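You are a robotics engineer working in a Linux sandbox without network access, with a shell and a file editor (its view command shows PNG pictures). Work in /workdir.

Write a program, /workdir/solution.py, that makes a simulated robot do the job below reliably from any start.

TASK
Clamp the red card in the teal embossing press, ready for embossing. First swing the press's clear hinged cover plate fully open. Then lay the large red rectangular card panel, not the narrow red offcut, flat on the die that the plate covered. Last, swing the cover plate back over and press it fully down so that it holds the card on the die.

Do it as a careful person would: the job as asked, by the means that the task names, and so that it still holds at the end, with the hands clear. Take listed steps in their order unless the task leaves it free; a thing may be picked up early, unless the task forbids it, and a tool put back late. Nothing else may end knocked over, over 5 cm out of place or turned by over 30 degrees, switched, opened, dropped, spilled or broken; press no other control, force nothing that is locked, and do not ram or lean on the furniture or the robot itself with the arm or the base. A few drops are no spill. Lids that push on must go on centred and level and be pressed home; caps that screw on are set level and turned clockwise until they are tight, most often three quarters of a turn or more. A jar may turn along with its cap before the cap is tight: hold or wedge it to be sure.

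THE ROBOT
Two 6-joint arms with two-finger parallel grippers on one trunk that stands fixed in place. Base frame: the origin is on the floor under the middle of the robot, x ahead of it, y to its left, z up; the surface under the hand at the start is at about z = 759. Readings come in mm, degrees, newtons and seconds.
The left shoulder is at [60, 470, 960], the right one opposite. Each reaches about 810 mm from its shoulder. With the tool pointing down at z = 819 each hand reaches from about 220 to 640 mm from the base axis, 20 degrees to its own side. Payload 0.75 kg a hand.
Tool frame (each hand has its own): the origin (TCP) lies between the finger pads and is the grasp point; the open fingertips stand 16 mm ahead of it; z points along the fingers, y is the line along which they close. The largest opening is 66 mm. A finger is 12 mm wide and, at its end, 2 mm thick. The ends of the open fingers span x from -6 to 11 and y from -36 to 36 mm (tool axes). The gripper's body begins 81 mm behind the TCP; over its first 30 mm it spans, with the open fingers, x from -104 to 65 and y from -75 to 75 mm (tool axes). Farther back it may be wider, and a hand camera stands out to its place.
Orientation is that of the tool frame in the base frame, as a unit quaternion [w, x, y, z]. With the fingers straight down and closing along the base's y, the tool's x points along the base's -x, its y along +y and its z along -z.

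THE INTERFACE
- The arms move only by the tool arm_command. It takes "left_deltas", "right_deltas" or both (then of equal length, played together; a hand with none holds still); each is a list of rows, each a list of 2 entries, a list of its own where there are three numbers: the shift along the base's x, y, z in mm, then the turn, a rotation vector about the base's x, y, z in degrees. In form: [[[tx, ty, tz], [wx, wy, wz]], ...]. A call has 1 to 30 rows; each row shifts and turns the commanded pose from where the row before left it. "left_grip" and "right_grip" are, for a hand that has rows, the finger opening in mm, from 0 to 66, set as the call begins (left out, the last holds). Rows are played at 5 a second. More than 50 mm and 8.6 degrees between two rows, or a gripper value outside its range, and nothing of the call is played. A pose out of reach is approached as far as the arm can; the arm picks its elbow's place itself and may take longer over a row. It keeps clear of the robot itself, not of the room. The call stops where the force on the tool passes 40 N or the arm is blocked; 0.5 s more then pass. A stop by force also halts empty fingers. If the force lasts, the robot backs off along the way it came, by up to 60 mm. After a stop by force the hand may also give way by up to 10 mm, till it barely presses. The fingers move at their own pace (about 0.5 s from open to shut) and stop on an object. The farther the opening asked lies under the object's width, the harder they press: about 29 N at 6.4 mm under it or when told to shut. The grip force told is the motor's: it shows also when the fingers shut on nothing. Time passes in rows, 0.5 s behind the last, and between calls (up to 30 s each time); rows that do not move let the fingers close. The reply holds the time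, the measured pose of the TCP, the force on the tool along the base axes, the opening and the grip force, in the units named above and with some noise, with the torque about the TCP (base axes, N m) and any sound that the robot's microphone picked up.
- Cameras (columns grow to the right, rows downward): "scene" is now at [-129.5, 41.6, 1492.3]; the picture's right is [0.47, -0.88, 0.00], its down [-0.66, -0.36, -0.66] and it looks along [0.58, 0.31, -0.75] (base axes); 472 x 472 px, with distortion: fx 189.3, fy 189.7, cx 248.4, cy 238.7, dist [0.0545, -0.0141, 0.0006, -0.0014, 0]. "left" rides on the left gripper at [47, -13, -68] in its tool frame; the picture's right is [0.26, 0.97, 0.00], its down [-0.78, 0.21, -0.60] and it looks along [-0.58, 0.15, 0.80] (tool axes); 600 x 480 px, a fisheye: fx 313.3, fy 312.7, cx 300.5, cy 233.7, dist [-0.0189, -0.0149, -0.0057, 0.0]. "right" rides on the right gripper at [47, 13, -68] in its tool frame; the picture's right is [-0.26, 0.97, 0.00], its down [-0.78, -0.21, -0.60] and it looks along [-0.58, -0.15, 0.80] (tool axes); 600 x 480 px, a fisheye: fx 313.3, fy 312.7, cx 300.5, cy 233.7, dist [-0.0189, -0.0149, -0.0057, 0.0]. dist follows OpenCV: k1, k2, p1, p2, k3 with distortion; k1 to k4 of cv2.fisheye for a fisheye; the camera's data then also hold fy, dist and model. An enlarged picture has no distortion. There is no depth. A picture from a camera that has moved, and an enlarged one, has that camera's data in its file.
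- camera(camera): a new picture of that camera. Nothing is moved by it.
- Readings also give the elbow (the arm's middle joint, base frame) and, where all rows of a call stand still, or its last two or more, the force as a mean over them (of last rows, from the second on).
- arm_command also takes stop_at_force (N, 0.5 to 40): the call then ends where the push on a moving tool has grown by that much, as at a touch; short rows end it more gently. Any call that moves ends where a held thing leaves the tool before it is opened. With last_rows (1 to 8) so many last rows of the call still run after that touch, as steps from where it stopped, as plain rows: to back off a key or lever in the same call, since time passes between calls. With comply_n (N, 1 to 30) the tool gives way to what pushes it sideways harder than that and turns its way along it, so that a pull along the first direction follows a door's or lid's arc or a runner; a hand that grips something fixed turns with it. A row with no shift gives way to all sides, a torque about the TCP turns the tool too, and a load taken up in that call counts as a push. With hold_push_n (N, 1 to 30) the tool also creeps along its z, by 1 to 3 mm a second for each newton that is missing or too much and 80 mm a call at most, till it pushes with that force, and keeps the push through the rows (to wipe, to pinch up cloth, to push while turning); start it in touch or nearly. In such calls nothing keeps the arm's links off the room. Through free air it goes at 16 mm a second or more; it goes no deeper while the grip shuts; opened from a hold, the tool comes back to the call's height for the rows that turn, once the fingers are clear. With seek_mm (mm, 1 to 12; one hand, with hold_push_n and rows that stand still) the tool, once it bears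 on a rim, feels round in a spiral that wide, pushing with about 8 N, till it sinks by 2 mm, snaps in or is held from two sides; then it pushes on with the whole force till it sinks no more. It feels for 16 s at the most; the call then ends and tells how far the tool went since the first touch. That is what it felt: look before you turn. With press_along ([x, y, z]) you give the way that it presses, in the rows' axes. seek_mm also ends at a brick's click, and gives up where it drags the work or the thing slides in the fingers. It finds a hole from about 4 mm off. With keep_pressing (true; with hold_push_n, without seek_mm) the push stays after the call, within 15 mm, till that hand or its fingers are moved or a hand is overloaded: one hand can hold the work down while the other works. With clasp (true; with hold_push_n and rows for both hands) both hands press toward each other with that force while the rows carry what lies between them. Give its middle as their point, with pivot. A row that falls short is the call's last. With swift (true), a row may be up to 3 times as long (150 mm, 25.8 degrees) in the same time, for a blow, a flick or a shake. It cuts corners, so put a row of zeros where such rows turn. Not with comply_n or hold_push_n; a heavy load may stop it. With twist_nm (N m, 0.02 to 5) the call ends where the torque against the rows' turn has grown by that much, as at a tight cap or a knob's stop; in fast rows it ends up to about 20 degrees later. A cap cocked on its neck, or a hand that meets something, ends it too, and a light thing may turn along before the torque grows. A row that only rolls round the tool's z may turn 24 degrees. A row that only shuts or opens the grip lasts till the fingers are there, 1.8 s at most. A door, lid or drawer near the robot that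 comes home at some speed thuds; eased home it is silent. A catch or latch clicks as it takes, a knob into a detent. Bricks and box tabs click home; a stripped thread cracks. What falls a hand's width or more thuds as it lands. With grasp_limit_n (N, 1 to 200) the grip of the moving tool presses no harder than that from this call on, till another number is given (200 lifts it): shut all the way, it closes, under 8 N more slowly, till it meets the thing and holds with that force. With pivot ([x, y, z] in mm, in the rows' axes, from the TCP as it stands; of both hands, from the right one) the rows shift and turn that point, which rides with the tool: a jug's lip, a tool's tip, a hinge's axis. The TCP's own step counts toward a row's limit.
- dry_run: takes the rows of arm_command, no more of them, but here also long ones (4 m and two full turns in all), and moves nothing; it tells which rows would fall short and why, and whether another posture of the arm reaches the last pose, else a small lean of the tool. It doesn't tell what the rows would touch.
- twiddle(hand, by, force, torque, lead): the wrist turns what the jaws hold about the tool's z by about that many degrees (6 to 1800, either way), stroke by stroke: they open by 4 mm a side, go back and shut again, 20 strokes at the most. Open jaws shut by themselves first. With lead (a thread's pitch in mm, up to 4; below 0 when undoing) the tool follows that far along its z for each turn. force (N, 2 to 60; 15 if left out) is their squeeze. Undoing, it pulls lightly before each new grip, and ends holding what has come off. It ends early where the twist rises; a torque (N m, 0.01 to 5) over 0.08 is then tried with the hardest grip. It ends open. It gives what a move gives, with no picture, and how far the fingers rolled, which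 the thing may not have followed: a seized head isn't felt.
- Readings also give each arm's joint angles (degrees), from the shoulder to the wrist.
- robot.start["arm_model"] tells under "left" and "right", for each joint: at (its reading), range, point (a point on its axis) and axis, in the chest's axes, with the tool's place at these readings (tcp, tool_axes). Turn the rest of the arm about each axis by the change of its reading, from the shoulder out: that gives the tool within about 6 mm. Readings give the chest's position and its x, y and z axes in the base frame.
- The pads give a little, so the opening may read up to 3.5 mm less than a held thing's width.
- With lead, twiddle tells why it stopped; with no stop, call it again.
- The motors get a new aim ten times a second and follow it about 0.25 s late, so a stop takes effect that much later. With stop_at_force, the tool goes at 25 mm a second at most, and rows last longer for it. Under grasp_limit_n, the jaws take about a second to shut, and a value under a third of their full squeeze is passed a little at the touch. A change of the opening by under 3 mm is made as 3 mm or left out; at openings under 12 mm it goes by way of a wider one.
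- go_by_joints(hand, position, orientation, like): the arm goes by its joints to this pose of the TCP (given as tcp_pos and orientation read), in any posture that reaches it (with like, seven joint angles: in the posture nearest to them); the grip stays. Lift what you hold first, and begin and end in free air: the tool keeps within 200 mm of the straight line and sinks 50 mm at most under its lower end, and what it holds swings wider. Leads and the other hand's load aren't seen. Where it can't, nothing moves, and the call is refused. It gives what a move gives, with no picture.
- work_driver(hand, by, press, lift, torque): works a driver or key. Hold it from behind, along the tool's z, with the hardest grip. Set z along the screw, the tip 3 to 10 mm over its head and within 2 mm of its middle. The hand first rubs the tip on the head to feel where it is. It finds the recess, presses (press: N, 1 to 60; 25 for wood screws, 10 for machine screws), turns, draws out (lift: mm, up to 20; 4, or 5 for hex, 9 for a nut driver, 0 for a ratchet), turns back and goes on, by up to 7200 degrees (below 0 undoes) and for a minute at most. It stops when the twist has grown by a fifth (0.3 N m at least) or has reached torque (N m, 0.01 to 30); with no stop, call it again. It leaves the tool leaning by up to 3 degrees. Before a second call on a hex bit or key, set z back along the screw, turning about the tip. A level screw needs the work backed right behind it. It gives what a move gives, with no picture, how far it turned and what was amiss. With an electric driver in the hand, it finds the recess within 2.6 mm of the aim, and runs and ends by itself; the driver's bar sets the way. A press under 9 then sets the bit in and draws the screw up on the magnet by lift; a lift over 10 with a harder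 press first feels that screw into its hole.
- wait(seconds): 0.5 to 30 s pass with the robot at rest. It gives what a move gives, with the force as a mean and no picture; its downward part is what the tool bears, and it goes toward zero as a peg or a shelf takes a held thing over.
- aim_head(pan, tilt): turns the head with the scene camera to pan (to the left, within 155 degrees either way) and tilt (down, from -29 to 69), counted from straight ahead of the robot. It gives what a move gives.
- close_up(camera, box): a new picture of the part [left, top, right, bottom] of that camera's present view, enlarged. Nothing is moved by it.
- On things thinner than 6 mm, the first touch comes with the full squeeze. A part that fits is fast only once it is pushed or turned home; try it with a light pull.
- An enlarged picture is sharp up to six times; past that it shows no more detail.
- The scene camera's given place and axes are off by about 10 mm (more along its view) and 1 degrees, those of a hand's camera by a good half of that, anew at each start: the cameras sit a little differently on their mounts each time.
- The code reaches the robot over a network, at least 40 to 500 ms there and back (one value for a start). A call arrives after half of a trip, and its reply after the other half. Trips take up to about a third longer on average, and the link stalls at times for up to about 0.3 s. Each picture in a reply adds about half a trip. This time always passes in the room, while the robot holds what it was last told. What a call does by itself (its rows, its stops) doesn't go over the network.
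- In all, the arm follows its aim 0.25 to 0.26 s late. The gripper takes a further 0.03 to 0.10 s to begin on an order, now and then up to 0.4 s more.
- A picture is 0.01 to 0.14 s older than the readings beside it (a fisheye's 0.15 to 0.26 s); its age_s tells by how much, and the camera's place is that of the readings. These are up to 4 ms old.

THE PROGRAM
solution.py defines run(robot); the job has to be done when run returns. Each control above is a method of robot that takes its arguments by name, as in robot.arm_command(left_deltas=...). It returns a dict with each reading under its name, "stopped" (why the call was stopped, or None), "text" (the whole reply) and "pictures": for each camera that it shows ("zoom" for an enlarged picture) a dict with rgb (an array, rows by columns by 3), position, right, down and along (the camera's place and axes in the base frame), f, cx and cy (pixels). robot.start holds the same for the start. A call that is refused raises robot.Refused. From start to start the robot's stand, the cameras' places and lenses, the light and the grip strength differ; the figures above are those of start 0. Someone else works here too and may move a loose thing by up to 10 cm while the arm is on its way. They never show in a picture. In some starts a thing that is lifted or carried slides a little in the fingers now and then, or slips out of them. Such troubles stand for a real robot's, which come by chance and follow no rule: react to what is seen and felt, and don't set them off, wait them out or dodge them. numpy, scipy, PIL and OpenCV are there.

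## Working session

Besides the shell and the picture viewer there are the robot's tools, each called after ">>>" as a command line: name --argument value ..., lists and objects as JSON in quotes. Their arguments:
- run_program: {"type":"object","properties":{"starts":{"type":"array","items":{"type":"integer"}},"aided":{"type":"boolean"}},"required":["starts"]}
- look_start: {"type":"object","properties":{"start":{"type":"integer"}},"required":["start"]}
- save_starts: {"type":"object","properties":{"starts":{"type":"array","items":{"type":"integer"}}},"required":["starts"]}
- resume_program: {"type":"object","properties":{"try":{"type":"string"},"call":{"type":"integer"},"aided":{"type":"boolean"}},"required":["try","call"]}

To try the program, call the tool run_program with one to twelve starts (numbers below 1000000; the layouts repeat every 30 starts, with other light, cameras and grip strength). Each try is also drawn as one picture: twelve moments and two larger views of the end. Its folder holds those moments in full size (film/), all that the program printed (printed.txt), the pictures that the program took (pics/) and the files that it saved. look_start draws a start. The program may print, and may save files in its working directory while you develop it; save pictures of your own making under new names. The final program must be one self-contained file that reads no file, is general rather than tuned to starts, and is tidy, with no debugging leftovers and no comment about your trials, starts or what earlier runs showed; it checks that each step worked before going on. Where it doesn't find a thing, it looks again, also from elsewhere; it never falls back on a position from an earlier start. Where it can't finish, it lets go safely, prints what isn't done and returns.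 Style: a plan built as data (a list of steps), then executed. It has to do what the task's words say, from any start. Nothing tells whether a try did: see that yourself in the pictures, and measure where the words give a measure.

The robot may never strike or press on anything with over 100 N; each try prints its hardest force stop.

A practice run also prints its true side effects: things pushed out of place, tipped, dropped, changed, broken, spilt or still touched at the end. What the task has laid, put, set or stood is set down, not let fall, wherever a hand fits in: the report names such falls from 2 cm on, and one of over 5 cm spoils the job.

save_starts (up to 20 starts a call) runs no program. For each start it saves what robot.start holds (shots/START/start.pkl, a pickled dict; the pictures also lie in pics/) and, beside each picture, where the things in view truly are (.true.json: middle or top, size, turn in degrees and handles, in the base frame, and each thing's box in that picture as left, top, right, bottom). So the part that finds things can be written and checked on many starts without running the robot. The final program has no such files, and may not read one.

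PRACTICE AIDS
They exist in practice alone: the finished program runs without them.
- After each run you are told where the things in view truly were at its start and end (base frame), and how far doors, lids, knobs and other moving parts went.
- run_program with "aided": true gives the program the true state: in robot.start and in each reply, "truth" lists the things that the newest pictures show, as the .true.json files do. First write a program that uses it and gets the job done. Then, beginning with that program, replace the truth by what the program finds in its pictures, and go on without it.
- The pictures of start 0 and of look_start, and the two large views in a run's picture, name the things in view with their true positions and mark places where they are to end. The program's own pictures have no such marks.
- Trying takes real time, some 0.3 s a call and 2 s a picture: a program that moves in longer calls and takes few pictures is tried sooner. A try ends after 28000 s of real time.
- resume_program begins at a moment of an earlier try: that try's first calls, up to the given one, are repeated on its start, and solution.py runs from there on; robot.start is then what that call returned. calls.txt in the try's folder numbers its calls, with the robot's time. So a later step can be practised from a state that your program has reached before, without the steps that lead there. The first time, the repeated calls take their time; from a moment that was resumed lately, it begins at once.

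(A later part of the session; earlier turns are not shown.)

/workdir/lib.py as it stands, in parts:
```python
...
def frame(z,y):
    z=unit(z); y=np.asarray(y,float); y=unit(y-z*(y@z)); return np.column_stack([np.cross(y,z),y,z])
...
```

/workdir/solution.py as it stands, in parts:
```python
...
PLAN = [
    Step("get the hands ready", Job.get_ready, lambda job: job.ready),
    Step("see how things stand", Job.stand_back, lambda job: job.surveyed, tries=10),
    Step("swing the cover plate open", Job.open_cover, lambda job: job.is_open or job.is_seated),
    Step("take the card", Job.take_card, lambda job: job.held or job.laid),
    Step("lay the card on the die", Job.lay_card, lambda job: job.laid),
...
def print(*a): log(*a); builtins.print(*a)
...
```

```bash
cd /workdir && cat src/f_job.py; echo ------; cat src/z_dev.py e0.py
```

```text
# ---------------------------------------------------------------- poses of the hands

HEAD_AIMS = ((15, 52), (0, 55), (30, 50), (15, 40))
PARK = {"left": Pose(vec(300, 560, 1050), hand_axes(80, 90, 0)),
        "right": Pose(vec(300, -380, 1020), hand_axes(0, 90, 0))}
READY = {"left": Pose(vec(310, 480, 1020), hand_axes(-62, 10, -90)),
         "right": Pose(vec(280, -260, 1020), hand_axes(20, 30, 135))}
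READY_JOINTS = {"left": (-40, -10, 0, 150, -90, -90, 100), "right": (75, -10, 0, 140, 80, -60, 100)}
STEEP_JOINTS = (45, 20, 0, 80, 0, 40, 0)

PRESS_FORCE = 16.0                      # newtons on the shut cover
PINCH = vec(-40, 34, 0)                 # where the fingertips meet on the card
FAR_CORNER = vec(CARD_HALF[0], -CARD_HALF[1], 0)


def lower_tip_at(point, axes, opening, side):
    """The tool's pose that puts the tip of the finger on this side at the point."""
    return Pose(point - axes @ vec(TIP_X, side * opening / 2, TIP_Z), axes)


def cage(angle):
    """The opening that holds the tab loosely: wider where the fingers slant across the plate."""
    return np.interp(angle, (36, 52), (36, 26))


def tab_hold(angle):
    """The right hand, in the press's frame, with the tab between its fingers.

    Near the bed only the lower fingertip fits under the tab's corner, and the hand comes from above
    and from the side to clear the desk and the robot. Higher up it lines up with the hinge. It goes
    little deeper meanwhile, since the tab would bind on the slanting finger.
    """
    tip = vec(np.interp(angle, (6, 12, 20, 44, 76), (-101.2, -97, -94.5, -94.5, -91)),
              np.interp(angle, (12, 60), (27.3, 36)), np.interp(angle, (12, 25), (-6, -9)))
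    ahead = hand_axes(np.interp(angle, (10, 40, 70), (45, 15, 0)), np.interp(angle, (30, 90), (30, 35)), 0)[:, 2]
    sideways = unit(np.cross(cover_at(min(angle, 100)).R[:, 2], ahead))
    axes = np.column_stack([sideways, np.cross(ahead, sideways), ahead])
    return lower_tip_at(cover_at(angle)(tip), axes, cage(angle), -1)


def clearance(card):
    """How far a card, given in the press's frame, keeps from the low frame round the die."""
    return np.min(DIE_HALF - np.abs(card_corners(card)[:, :2]))


def apart(card, other):
    """How far the card's corners have gone between two poses."""
    return np.linalg.norm(card_corners(card) - card_corners(other), axis=1).max()


def backed(pose, distance, up=0.0):
    """The pose drawn back, level, from where the fingers point, and raised."""
    return pose.shifted(-distance * unit(pose.R[:, 2] * [1, 1, 0]) + [0, 0, up])


def flattened(card):
    """A card's pose in the press's frame, put down on the die's level."""
    return level_pose(card.p * [1, 1, 0], card.yaw)


def touching(card):
    """The left hand, in the press's frame, with its fingertips on the card where they stay over the die."""
    axes = hand_axes(-48, 65, 0)
    spot = np.clip(vec(-15, 15, 1) - card.p / 2, (-38, 0, 1), (30, 22, 1))
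    return Pose(card.p + spot - axes @ vec(8, 0, TIP_Z), axes)


def tipped_card(height):
    """The card, in the press's frame, tipped so that the hand clears the desk; its far corner is at this height."""
    return level_pose([0, 0, 0]).turned(16 * vec(0.8, 0.6, 0), FAR_CORNER).shifted([0, 0, height])


# ---------------------------------------------------------------- the job

class Job:
    """What is known of the work, and the actions that carry it on."""

    def __init__(self, robot):
        self.left, self.right, self.head = Hand(robot, "left"), Hand(robot, "right"), Head(robot)
        self.ready = self.surveyed = self.pressed = False
        self.press = None               # the press's pose
        self.angle = 0.0                # its cover's angle
        self.loose = None               # the card's pose where it was last seen off the press
        self.held = None                # its pose in the left hand's frame, while it is there
        self.laid = None                # its pose in the press's frame, while it lies there

    @property
    def is_open(self):
        return self.angle > OPEN_ANGLE - 3

    @property
    def is_shut(self):
        return self.angle < 3

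    @property
    def is_seated(self):
        """Whether the card lies flat on the die. One that touches the die's frame may rest on its lip."""
        return self.laid is not None and clearance(self.laid) > (0.4 if self.angle > 45 else -0.6)

    # ---- looking

    def search(self, finder, what):
        """Looks with the head, turning it until the thing is found."""
        for pan, tilt in HEAD_AIMS:
            self.head.aim(pan, tilt)
            found = finder(self.head)
            if found is not None:
                return found
        raise Trouble(f"{what} is not to be seen")

    def see_card_near(self, guess, spread, gain=1):
        view = self.head.zoom(card_corners(guess, 40))
        view.layers[RED] *= gain
        seen, match = fit(view, card_edges(self.press, guess), guess, guess.p, spread, search=45)
        return seen if match > 0.75 else None

    def see_held_card(self):
        """Measures where the card sits in the hand; tells whether it is there."""
        seen = self.see_card_near(self.left.pose @ self.held, (10, 10, 1.5, 1, 1, 6))
        self.held = seen and self.left.pose.inverse() @ seen
        return seen is not None

    def see_laid_card(self, guess, gain=1):
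        seen = self.see_card_near(self.press @ flattened(guess), LEVEL, gain)
        return seen and self.press.inverse() @ seen

    def survey(self):
        """Finds the press, how its cover stands and, once that is up or the card is under it, where the card is."""
        self.press, self.angle = self.search(partial(find_press, last=self.press), "the press")
        if self.angle < 45:
            faint = self.laid and self.see_laid_card(self.laid, gain=4)
            if not faint or apart(faint, self.laid) > 2:
                self.laid = faint
        elif not (self.held and self.see_held_card()):
            card = self.search(partial(find_card, press=self.press), "the card")
            local = self.press.inverse() @ card
            if on_press(local):
                self.laid = self.see_laid_card(local) or local
            else:
                self.loose, self.laid = card, None
        self.surveyed = True

    def locate_by_press(self, hand, angle, spread, search):
        view = hand.look()
        if not self.laid:
            view.hide(view.red(), 3)
        return hand.locate(view, partial(press_outline, angle=angle, card=self.laid), self.press, spread, search)

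    # ---- actions

    def get_ready(self):
        for hand in (self.right, self.left):
            park = PARK[hand.side]
            for yaw in (0, -30, 30, -60):
                hand.move(park.turned([0, 0, yaw], park.p), grip=66)
                if hand.calibrate_camera():
                    break
            else:
                raise Trouble(f"the {hand.side} hand does not make out its fingers")
        for hand in (self.right, self.left):
            hand.swing(READY[hand.side], READY_JOINTS[hand.side])
        self.ready = True

    def stand_back(self):
        """Draws the hands out of the work and out of the head's view; a held card stays held."""
        for hand in (self.right, self.left):
            if hand.off(READY[hand.side])[0] > 60:
                out = 0 if hand is self.left and self.held else 45
                hand.move(backed(hand.pose, out, 3), backed(hand.pose, out, max(40, 990 - hand.pose.p[2])), step=15)
                hand.swing(READY[hand.side], READY_JOINTS[hand.side])

    def reach_tab(self, angle):
        hand, hold = self.right, self.press @ tab_hold(angle)
        if angle:
            way = ((40, 10, 60, OFF, 20),)
        else:
            way = ((34, 45, 60, OFF, 30), (22, 14, cage(0), OFF, 15), (13, 0, cage(0), NEARLY, 15))
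        hand.find_bearings(backed(hold, 45, 70 if angle else 100), partial(self.locate_by_press, hand, angle), 60)
        for distance, up, opening, spread, search in way:
            hand.settle(backed(hold, distance, up), within=(3 if angle else 1.5) + up / 6, grip=opening)
            if not self.locate_by_press(hand, angle, spread, search):
                raise Trouble("the right hand does not see the press")
        hand.settle(hold, step=5, within=3 if angle else 1.5)
        hand.grip(cage(angle))

    def swing_cover(self, angles, looks=(), step=6.0):
        for angle in angles:
            with suppress(Slipped):                 # the tab has play between the fingers
                self.right.move(self.press @ tab_hold(angle), step=step, grip=cage(angle))
            if angle in looks:
                self.locate_by_press(self.right, angle, NEARLY, 15)

    def open_cover(self):
        hand, self.pressed = self.right, False
        self.reach_tab(0)
        self.swing_cover((6, 12, *range(20, 109, 8), 112), looks=(28, 52))
        hand.move(backed(hand.pose, 45), grip=40, step=10)
        hand.move(backed(hand.pose, 0, 70), READY["right"])

    def take_card(self):
        hand, card = self.left, self.loose
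        if card.p[2] < DESK_Z + 60:
            raise Trouble("the card lies too low for a finger to get under it")
        yaw = np.clip(-64 - card.yaw, -75, -50)
        pinch, vantage = (lower_tip_at(PINCH, hand_axes(yaw, pitch, -90), 0, 1) for pitch in (0, 25))

        def locate(spread, search):
            return hand.locate(hand.look(), card_outline, card, spread, search)

        hand.correct(hand.read.shifted(0.7 * self.right.shift_error))       # most of that error is the head's
        hand.find_bearings(backed(card @ vantage, 50, 105), locate, 66)
        for up, spread, search in ((48, OFF, 40), (32, NEARLY, 15)):
            hand.settle(backed(card @ pinch, 35, up), within=up / 8, grip=44)
            if not locate(spread, search):
                raise Trouble("the left hand does not see the card where it was")
        hand.settle(backed(card @ pinch, 30), within=2.5)
        locate((0.5, 0.5, 4, 1, 1, 0.5), 0)
        seen = self.see_card_near(card, LEVEL)
        if not seen or apart(seen, card) > 3:
            raise Trouble("the card has been moved")
        hand.settle(card @ pinch, step=8)
        hand.grip(0)
        self.held = hand.pose.inverse() @ card
        hand.move(backed(card @ pinch, 0, 30), step=10)
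        seen, match = fit(hand.look(), card_outline, hand.pose @ pinch.inverse(), hand.pose.p, (1, 1, 4, 4, 4, 1), 15)
        self.held = hand.pose.inverse() @ seen if match > 0.7 else pinch.inverse()

    def lay_card(self):
        hand = self.left

        def holding(height):
            return self.press @ tipped_card(height) @ self.held.inverse()

        hand.move(holding(60).shifted([0, 120, 10]), holding(50))
        for height, spread, search in ((50, OFF, 40), (15, NEARLY, 15), (2, NEARLY, 0)):
            hand.settle(holding(height), within=1.5 + height / 6, step=10)
            self.locate_by_press(hand, OPEN_ANGLE, spread, search)
            if not self.see_held_card():
                raise Trouble("the card is not in the hand")
        hand.settle(holding(0), within=2)
        self.release_card()

    def release_card(self):
        """Lowers the card's edge on one finger and draws that finger out, so steeply that the card stays behind."""
        hand, seat, opening = self.left, vec(TIP_X, 0, TIP_Z - 20), 30
        rim, self.held = self.held.inverse()(seat) * [1, 1, 0], None

        def under_rim(height, yaw, pitch):
            axes = hand_axes(yaw, pitch, -90)
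            return self.press @ Pose(rim + [0, 0, height] - axes @ (seat + [0, opening / 2, 0]), axes)

        hand.grip(opening)
        hand.move(backed(under_rim(24, -53, 32), 1), step=5)
        for distance in (2, 12, 36):
            hand.move(backed(under_rim(19, -44, 48), distance), step=5)
        hand.move(backed(hand.pose, 15, 40), Pose(backed(hand.pose, 30, 130).p, hand_axes(-35, 15, -90)))
        hand.swing(READY["left"], READY_JOINTS["left"])

    def follow_card(self, guess):
        """Measures, in one picture from the left hand, how the card lies on the die."""
        hand, believed = self.left, self.press @ guess
        view, tool = hand.look(), hand.pose
        card, match = fit(view, card_edges(self.press, believed), believed, believed.p, (10, 10, 2, 1, 1, 5), 60)
        view.hide(view.red(), 3)
        if match < 0.85 or not hand.locate(view, partial(press_outline, angle=OPEN_ANGLE), self.press, NEARLY, 15):
            raise Trouble("the left hand does not see the card where it was")
        self.laid = flattened(self.press.inverse() @ hand.pose @ tool.inverse() @ card)

    def seat_card(self):
        """Slides the card to the middle of the die, with two fingertips pressed on it."""
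        hand = self.left
        over = self.press @ touching(self.laid)
        hand.swing(backed(over, 40, 170), STEEP_JOINTS)
        hand.find_bearings(backed(over, 0, 70), partial(self.locate_by_press, hand, OPEN_ANGLE), 56)
        for _ in range(3):
            aimed_at, over = self.laid, self.press @ touching(self.laid)
            hand.move(backed(over, 0, 35), backed(over, 0, 12), step=12)
            self.follow_card(aimed_at)
            if apart(self.laid, aimed_at) < 8:
                break
        hand.press_down(3, rest=12)
        self.follow_card(self.laid)
        end = over.p - self.press.R @ aimed_at.p
        for _ in range(6):
            goal = self.press @ self.laid.inverse() @ self.press.inverse() @ hand.pose
            if clearance(self.laid) > 1.5 or np.linalg.norm(goal.p - end) > 20:
                break
            hand.move(goal, step=2, degrees=1)
            self.follow_card(level_pose([0, 0, 0], self.laid.yaw))
        hand.move(backed(hand.pose, 0, 70), backed(over, 40, 170), step=15)
        hand.swing(READY["left"], READY_JOINTS["left"])

    def close_cover(self):
        hand = self.right
        self.reach_tab(OPEN_ANGLE)
        self.swing_cover((*range(100, 19, -8), 12), looks=(52, 28))
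        self.swing_cover((8, 4, 0), step=0.8)
        hand.move(backed(hand.pose, 10, -2), step=0.8)
        hand.move(backed(hand.pose, 10), backed(hand.pose, 20, 30), backed(hand.pose, 40, 100), READY["right"])

    def press_cover(self):
        hand = self.right
        on_plate = self.press @ lower_tip_at(vec(-70, 36, PLATE[1][2] + 2), hand_axes(45, 38, 90), 0, -1)
        hand.move(backed(on_plate, 60, 100), backed(on_plate, 50, 45), grip=40)
        self.locate_by_press(hand, 0, OFF, 30)
        hand.move(backed(on_plate, 0, 25), grip=0)
        hand.move(backed(on_plate, 0, 5), step=8)
        hand.press_down(PRESS_FORCE, rest=15)
        self.pressed = hand.force[2] > PRESS_FORCE / 2 and hand.off(on_plate)[0] < 15
        hand.move(backed(hand.pose, 0, 70), step=15)
        hand.move(backed(hand.pose, 30, 80), READY["right"])

    def let_go(self):
        """Puts a card that is still held back where it came from, and takes the hands away."""
        if self.held:
            hand, place = self.left, self.loose @ self.held.inverse()
            hand.move(backed(hand.pose, 0, 40), backed(place, 0, 50))
            hand.settle(backed(place, 0, 2), within=3, step=8)
            hand.grip(44)
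            self.held = None
        self.stand_back()


@dataclass
class Step:
    name: str
    act: Callable
    done: Callable
    tries: int = 4


PLAN = [
    Step("get the hands ready", Job.get_ready, lambda job: job.ready),
    Step("see how things stand", Job.stand_back, lambda job: job.surveyed, tries=10),
    Step("swing the cover plate open", Job.open_cover, lambda job: job.is_open or job.is_seated),
    Step("take the card", Job.take_card, lambda job: job.held or job.laid),
    Step("lay the card on the die", Job.lay_card, lambda job: job.laid),
    Step("seat the card in the die's frame", Job.seat_card, lambda job: job.is_seated),
    Step("swing the cover plate back", Job.close_cover, lambda job: job.is_seated and job.angle < 45),
    Step("press the cover plate down", Job.press_cover, lambda job: job.pressed and job.is_shut),
]


def attempt(robot, name, *actions):
    try:
        for action in actions:
            action()
    except (Trouble, robot.Refused) as trouble:
        print(f"{name}: {trouble}")
        return False
    return True


def run(robot):
    """Carries out the first step that is not done, looks at the result, and so on to the plan's end."""
    job, tries = Job(robot), Counter()
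    while left_to_do := [step for step in PLAN if not step.done(job)]:
        step = left_to_do[0]
        if tries[step.name] == step.tries:
            attempt(robot, "let go", job.let_go)
            print("Not done:", "; ".join(step.name for step in left_to_do))
            return
        tries[step.name] += 1
        job.surveyed = False
        attempt(robot, step.name, partial(step.act, job), job.survey)
    print("The card is clamped on the die.")
------


# ---- development only
import pickle, time
LOG = []
import builtins
def log(*a):
    with open('log.txt', 'a') as fh: builtins.print(*a, file=fh)
def print(*a): log(*a); builtins.print(*a)
np.set_printoptions(precision=1, suppress=True, linewidth=200)
class Spy:
    def __init__(s, robot): s._r = robot; s.start = robot.start; s.Refused = robot.Refused; s.n = 0; s.truth = {}; pickle.dump((0, 'start', {}, {k: v for k, v in robot.start.items() if k != 'pictures'}), open('calls.pkl', 'wb'))
    def __getattr__(s, name):
        f = getattr(s._r, name)
        def g(**kw):
            r = f(**kw); s.n += 1
            with open('calls.pkl', 'ab') as fh: pickle.dump((s.n, name, kw, {k: v for k, v in r.items() if k != 'pictures'}), fh)
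            if 'truth' in r:
                T = r['truth']; T = T.get('things', T) if isinstance(T, dict) else T
                for t in T: s.truth[t['name']] = t
            if name in ('arm_command', 'go_by_joints'):
                for side in ('left', 'right'):
                    if side + '_deltas' in kw or kw.get('hand') == side:
                        d = np.array(kw.get(side + '_deltas', [[[0, 0, 0]] * 2])).sum(0)
                        log(f'  #{s.n} t{r["time_s"]} {side[0]} d', np.round(d[0], 1), 'p', r[side + '_tcp_pos'], 'F', r[side + '_wrist_force'], 'op', r[side + '_opening'], 'q', np.round(r[side + '_joint angles']).astype(int)[[0,1,3,4,5,6]], r['stopped'] or '', [l for l in r['text'].split('\n') if 'sound' in l or 'short' in l or 'heard' in l or 'click' in l or 'thud' in l or 'slip' in l] or '')
            elif name in ('camera', 'close_up') and 'truth' in r:
                c = s.truth.get('press cover plate', {}); k = s.truth.get('card panel', {}); b = s.truth.get('press bed', {})
                log(f'  #{s.n} {name} {kw["camera"]} cover', c.get('now'), 'bed', b.get('now'), 'card', k.get('centre'), k.get('yaw'), k.get('tilt'))
            return r
        return g
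_fit = fit
def fit(view, outline_from, guess, pivot, spread, search=0.0):
    t = time.process_time(); P, q = _fit(view, outline_from, guess, pivot, spread, search)
    log('    fit%02d' % (len(LOG) + 1), getattr(outline_from, 'func', outline_from).__name__, '%.2f' % q, 'shift', np.round(P(guess.inverse()(pivot)) - pivot, 1), 'turn', np.round(rotvec_of(P.R @ guess.R.T), 1), 'at', np.round(P.p, 1), '%.1fs' % (time.process_time() - t))
    ol = outline_from(P.inverse()(view.camera.p)); ol = ol[view.shows(P(ol.points))]
    a = (255 * np.clip(view.rgb / 1.15, 0, 1) ** .7).astype(np.uint8)
    if len(ol):
        px, n, c = find_edges(view, ol, P, 3); u0 = view.project(P(ol.points))
        for u, k in zip(u0, (np.linalg.norm(px - u0, axis=1) < 1.5) & (c > .015)): cv2.circle(a, tuple(np.rint(u).astype(int).tolist()), 1, (255, 255, 0) if k else (255, 0, 255), -1)
    pickle.dump(dict(rgb=view.rgb.astype(np.float16), cam=(view.camera.p, view.camera.R), v={k: getattr(view, k) for k in ('focal', 'centre', 'fisheye', 'dist', 'size', 'hidden')}, fn=getattr(outline_from, 'func', outline_from).__name__, kw={k: (x.p, x.R) if isinstance(x, Pose) else x for k, x in getattr(outline_from, 'keywords', {}).items()}, guess=(guess.p, guess.R), pivot=pivot, spread=spread, search=search, got=(P.p, P.R, q)), open('fit%02d.pkl' % (len(LOG) + 1), 'wb'))
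    LOG.append(0); cv2.imwrite('fit%02d.jpg' % len(LOG), a[..., ::-1])
    return P, q

_move = Hand.move
def _mv(self, *poses, **kw):
    _move(self, *poses, **kw)
    if poses: log('      miss', self.pose.p - poses[-1].p, rotvec_of(self.pose.R @ poses[-1].R.T))
Hand.move = _mv
_survey = Job.survey
def _sv(self):
    _survey(self); f = lambda P: None if P is None else (np.round(P.p, 1).tolist(), round(float(P.yaw), 1))
    log('SURVEY angle', self.angle, 'loose', f(self.loose), 'held', self.held is not None, 'laid', f(self.laid), 'pressed', self.pressed)
Job.survey = _sv
_attempt = attempt
def attempt(robot, name, *a): log('STEP', name); return _attempt(robot, name, *a)
_fc = Job.follow_card
def _f(self, g):
    _fc(self, g); log('   FOLLOW', self.laid.p, round(self.laid.yaw, 1), 'clear %.1f' % clearance(self.laid))
Job.follow_card = _f
_run = run
def run(robot): _run(Spy(robot))
```

```bash
cd /workdir && cat ex.sh; ls runs | tail -14; for s in 30 31 33; do echo "== $s"; grep -n -A22 "STEP swing the cover plate back" runs/030_start$s/log.txt >/dev/null; awk '/STEP swing the cover plate back/{f=1} /STEP press the cover/{f=0} f' runs/030_start$s/log.txt | tail -22 | cut -c1-220; done
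```

```text
# sh ex.sh RUN FROMCALL TOCALL
awk -v a=$2 -v b=$3 '/^  #/{n=substr($1,2)+0} n>=a&&n<=b' runs/$1/log.txt | grep -v "d \[0 0 0\]" | grep -v " camera " | sed 's/ op [0-9.]* q/ q/; s/  */ /g' | awk '/^ miss/{printf "%s",$0;next}{printf "\n%s",$0}' | cut -c1-${4:-160}; echo
029_start3
029_start4
030_start30
030_start31
030_start32
030_start33
030_start34
030_start35
030_start36
030_start37
030_start38
030_start39
030_start40
030_start41
== 30
  #149 t213.2 r d [ 3.6  5.7 -6.5] p [317.4, 78.1, 846.8] F [2.6, 20.9, -10.3] op 36.7 q [ 77  42  86  96 -39  58]  
      miss [-0.3 -0.4 -0.5] [0.3 0.9 0.4]
  #150 t214.1 r d [0 0 0] p [317.4, 78.1, 846.9] F [2.2, 20.0, -10.2] op 36.7 q [ 77  42  86  96 -39  58]  
    fit53 press_outline 0.94 shift [ 0.3 -1.8  1.9] turn [-0.4  0.1 -0.2] at [414.1  57.3 800.8] 0.2s
  #152 t216.2 r d [ 1.9  3.6 -8. ] p [317.5, 82.6, 838.8] F [2.0, 17.5, -9.7] op 36.7 q [ 75  42  90  86 -32  51]  
      miss [-1.8  0.9 -0.1] [0.3 0.4 0.3]
  #153 t217.7 r d [ -0.6   2.3 -10. ] p [318.5, 83.2, 827.7] F [2.4, 15.8, -10.7] op 36.7 q [ 72  41  93  70 -25  50]  
      miss [ 1.6 -1.7 -1.1] [-0.3  0.8  0.5]
  #154 t220.7 r d [ -7.9  -0.9 -27.9] p [315.2, 83.7, 823.9] F [0.4, -3.1, 4.7] op 36.4 q [ 72  42  94  65 -25  51]  
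      miss [ 1.5 -2.8  1.1] [ 0.2 -0.1 -0.4]
  #155 t224.2 r d [-2.2  8.  -2.2] p [312.5, 86.9, 818.1] F [-4.4, -16.0, 6.3] op 36.7 q [ 73  43  93  65 -25  48]  
      miss [ 0.9 -0.5  1.5] [ 0.2  0.  -0.1]
  #156 t227.1 r d [-1.5  1.  -7.7] p [310.5, 90.2, 812.3] F [-3.5, -13.9, 8.2] op 36.4 q [ 73  44  93  64 -26  46]  ['heard: thud']
      miss [-0.5  2.3  1.9] [ 0.2 -0.1  0.3]
  #157 t230.8 r d [-6.7 -5.8 17.1] p [304.8, 83.8, 807.7] F [5.8, 17.3, -11.2] op 36.4 q [ 74  44  95  62 -26  48]  
      miss [ 1.4  0.6 -2.6] [-0.2  0.2 -0.1]
  #158 t235.9 r d [ -22.6 -340.5  205.4] p [282.5, -247.8, 1037.2] F [3.2, 13.7, 1.5] op 36.4 q [ 70 -31 142 113 -47  46]  
      miss [ 3.3  6.9 23.4] [-0.2 -1.5 -1.7]
    fit54 press_outline 0.92 shift [ 0.1 -0.1 -0.3] turn [0.2 0.3 0. ] at [414.1  59.7 798.7] 1.1s
    fit55 press_outline 0.80 shift [-0.1  0.2  0. ] turn [-0.7  0.1 -0.2] at [413.9  60.  799. ] 1.2s
    fit56 card_outline 1.00 shift [-0.1 -0.1  0. ] turn [-0.  -0.1 -0.1] at [414.3  59.3 799. ] 0.4s
SURVEY angle -1.0 loose ([412.1, 339.8, 856.6], -0.7) held False laid ([0.5, -0.3, -0.0], 1.5) pressed False
== 31
  #142 t186.4 r d [  3.7   6.1 -11.1] p [310.7, -23.0, 854.4] F [-1.7, 3.0, 5.0] op 36.7 q [ 75  29 113  78 -42  75]  
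      miss [-1.2  0.2  0.5] [-0.2 -0.1  0.2]
  #143 t187.2 r d [0 0 0] p [310.8, -23.2, 854.1] F [-2.7, 3.0, 4.8] op 36.7 q [ 75  29 113  78 -42  75]  
    fit48 press_outline 0.95 shift [0.5 0.3 1.5] turn [ 0.2 -0.4  0.1] at [395.2 -27.1 801.1] 0.3s
  #145 t188.9 r d [ 2.9  5.3 -9. ] p [313.9, -16.5, 843.8] F [-2.3, 0.7, 4.7] op 36.9 q [ 72  30 115  62 -36  72]  
      miss [ 0.2  1.4 -1.3] [0.1 0.3 0.2]
  #146 t190.4 r d [-2.6  1.8 -8.8] p [312.1, -16.0, 835.5] F [-0.8, 2.4, 3.1] op 36.6 q [ 70  30 118  46 -33  71]  
      miss [ 0.8 -1.3  0.5] [-0.2 -0.6  0.1]
  #147 t193.4 r d [-4.   2.8 -6.6] p [309.3, -15.1, 828.2] F [0.4, -2.2, 3.7] op 36.6 q [ 69  30 118  42 -32  70]  
      miss [ 1.2 -1.9 -0.7] [-0.3  0.5 -0.2]
  #148 t196.2 r d [-2.8  9.   0.3] p [306.2, -10.1, 824.6] F [-3.4, -12.0, 5.3] op 36.7 q [ 70  32 118  41 -34  68]  
      miss [0.2 2.1 1.8] [ 0.6 -0.3 -0.3]
  #149 t199.2 r d [-0.8 -1.7 -8. ] p [304.1, -8.5, 820.8] F [-2.5, -0.8, 6.5] op 36.5 q [ 70  32 118  40 -34  66]  
      miss [-1.3  3.3  4.2] [ 0.8 -0.1  0.4]
  #150 t202.7 r d [-7.2 -7.4 11.2] p [297.2, -20.0, 812.6] F [4.8, 12.2, -10.2] op 36.5 q [ 70  32 120  40 -35  67]  ['heard: thud']
      miss [ 0.2 -4.4 -6.2] [-0.9  0.4 -0.2]
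  #151 t207.1 r d [  -1.2 -248.7  207. ] p [297.4, -261.1, 1033.7] F [6.1, 7.6, -3.4] op 36.5 q [ 65 -32 144 109 -42  43]  
      miss [ 4.2  5.6 13.7] [-0.9 -0.8 -1.5]
    fit49 press_outline 0.92 shift [-0.3  0.   0.4] turn [0.1 0.2 0.1] at [394.  -27.8 799.4] 1.1s
    fit50 press_outline 0.75 shift [-0.1  0.1 -0.1] turn [0.  0.2 0.1] at [394.2 -27.7 798.9] 1.2s
    fit51 card_outline 1.00 shift [ 0.2 -0.1 -0. ] turn [-0.   0.  -0.1] at [393.8 -27.2 799. ] 0.3s
SURVEY angle -1.0 loose ([392.7, 252.2, 855.9], -0.7) held False laid ([-0.6, 0.7, -0.0], 0.1) pressed False
== 33
  #141 t192.3 r d [ 2.8  7.7 -9.6] p [311.1, 78.8, 850.9] F [1.6, 17.9, -9.9] op 35.8 q [ 78  43  86  94 -43  64]  
      miss [-0.2  0.9 -1.3] [0.4 0.8 0.3]
  #142 t193.1 r d [0 0 0] p [311.1, 78.8, 851.0] F [1.1, 16.9, -9.6] op 35.9 q [ 78  43  86  94 -43  64]  
    fit48 press_outline 0.92 shift [ 0.6 -1.1  2.9] turn [-0.1  1.1  0.3] at [418.4  62.5 800.2] 0.2s
  #144 t194.9 r d [ 2.1  3.  -6.1] p [312.5, 81.0, 845.5] F [2.1, 16.0, -10.4] op 35.9 q [ 76  41  91  84 -34  57]  
      miss [-0.7 -0.8  0.6] [-0.2  0.9  0.2]
  #145 t196.7 r d [ -2.8  -0.4 -34. ] p [311.5, 84.4, 836.0] F [-1.9, 3.9, 4.0] op 35.8 q [ 74  41  94  66 -30  59]  
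      miss [ 0.7 -0.6  1.2] [ 0.5 -0.2  0.2]
  #146 t199.9 r d [-3.9  2.2 -7.2] p [308.8, 85.8, 827.2] F [-0.5, 0.8, 3.7] op 35.8 q [ 74  42  95  63 -28  56]  
      miss [ 1.2 -0.8 -1.6] [-0.5 -0.1 -0. ]
  #147 t202.7 r d [-3.7  6.9  1.5] p [305.7, 88.9, 822.6] F [-3.3, -13.4, 6.0] op 35.8 q [ 74  43  94  62 -29  55]  
      miss [ 0.2  1.3 -0.1] [ 0.2 -0.1  0.3]
  #148 t205.1 r d [-0.8 -0.9 -6.1] p [305.1, 89.7, 819.6] F [-0.8, -7.0, 6.4] op 35.6 q [ 74  44  94  61 -30  52]  
      miss [0.2 1.7 3.1] [ 0.6 -0.1 -0.3]
  #149 t208.7 r d [-6.9 -5.9 16.9] p [297.0, 81.9, 815.3] F [4.7, 13.4, -9.6] op 35.6 q [ 75  43  96  60 -31  54]  
      miss [-0.9 -0.8 -2.3] [-0.5 -0.1 -0. ]
  #150 t214.0 r d [ -26.2 -342.1  203.9] p [270.6, -250.4, 1041.6] F [2.9, 10.8, 1.0] op 35.6 q [ 74 -33 143 112 -50  52]  
      miss [ 2.4  7.8 21.7] [ 0.2 -1.3 -1.3]
    fit49 press_outline 0.92 shift [-0.6 -0.1  0.7] turn [0.1 0.3 0.1] at [418.2  63.  799.7] 0.9s
    fit50 press_outline 0.76 shift [-0.4  0.   0.4] turn [-0.   0.3  0. ] at [418.4  63.1 799.4] 1.0s
    fit51 card_outline 1.00 shift [ 0.1  0.1 -0. ] turn [-0.  -0.1 -0.1] at [419.   62.4 799. ] 0.4s
SURVEY angle -1.0 loose ([417.0, 342.6, 857.3], -0.9) held False laid ([0.2, -0.8, -0.0], 0.8) pressed False
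```

```bash
cd /workdir && python3 - <<'EOF'
p='src/a_geometry.py'
s=open(p).read()
doc='''"""Clamps the red card in the embossing press.

The right hand swings the cover plate by its tab and presses it home. The left hand pinches the card by its
faces, lays it on the die and slides it into the die's frame. Things are found by fitting their outlines to the
pictures, and the same fits correct the hands' poses. PLAN, at the end, lists the steps and their checks.
"""
'''
if not s.startswith('"""'):
    open(p,'w').write(doc+s)
EOF
cat src/[a-y]_*.py > solution.py; wc solution.py; python3 -m pyflakes solution.py 2>&1 | head; awk 'length>120{print FILENAME": "FNR": "length}' solution.py
python3 - <<'EOF'
import ast,re
src=open('/workdir/solution.py').read()
t=ast.parse(src)
names=set()
for n in ast.walk(t):
    if isinstance(n,(ast.FunctionDef,ast.ClassDef)): names.add(n.name)
    if isinstance(n,ast.Name) and isinstance(n.ctx,ast.Store): names.add(n.id)
    if isinstance(n,ast.Attribute) and isinstance(n.ctx,ast.Store): names.add(n.attr)
    if isinstance(n,ast.arg): names.add(n.arg)
    if isinstance(n,ast.alias): names.add(n.asname or n.name)
for n in sorted(names):
    if len(re.findall(r'\b'+re.escape(n)+r'\b',src))<2: print('once:',n)
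EOF
grep -n -i -E "open\(|pickle|truth|debug|trial|start [0-9]|imwrite|TODO" solution.py; grep -n "#" solution.py | cut -c1-150; python3 -c "import solution; print([s.name for s in solution.PLAN])"; cp solution.py final_candidate.py
```

```text
 1072  5653 48342 solution.py
python3.13: No module named pyflakes
once: __add__
once: __call__
once: __getitem__
once: __len__
once: __matmul__
794:    def is_open(self):
19:# ---------------------------------------------------------------- geometry (mm, degrees)
74:# ---------------------------------------------------------------- pictures and outline fitting
306:# ---------------------------------------------------------------- shapes of the things
309:DIE_HEIGHT = 40.0                       # above the desk
311:# The press, from the middle of the die's top: x toward the rollers, y away from the hinge.
324:TIP_X, TIP_Z = 3.2, 16.0                # middle of a fingertip in the tool frame
401:# ---------------------------------------------------------------- the robot
403:# How far a pose may be off in a fit: mm along, and degrees about, the base's axes.
425:        self.mount = level_pose([0, 0, 0])          # the tool as the camera sees it, from the tool as read
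427:        self.way = np.zeros(7)                      # in which direction each joint last went
605:# ---------------------------------------------------------------- finding the press and the card
707:# ---------------------------------------------------------------- poses of the hands
717:PRESS_FORCE = 16.0                      # newtons on the shut cover
718:PINCH = vec(-40, 34, 0)                 # where the fingertips meet on the card
779:# ---------------------------------------------------------------- the job
787:        self.press = None               # the press's pose
788:        self.angle = 0.0                # its cover's angle
789:        self.loose = None               # the card's pose where it was last seen off the press
790:        self.held = None                # its pose in the left hand's frame, while it is there
791:        self.laid = None                # its pose in the press's frame, while it lies there
806:    # ---- looking
855:    # ---- actions
894:            with suppress(Slipped):                 # the tab has play between the fingers
916:        hand.correct(hand.read.shifted(0.7 * self.right.shift_error))       # most of that error is the head's
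['get the hands ready', 'see how things stand', 'swing the cover plate open', 'take the card', 'lay the card on the die', "seat the card in the die's frame", 'swing the cover plate back', 'press the cover plate down']
```

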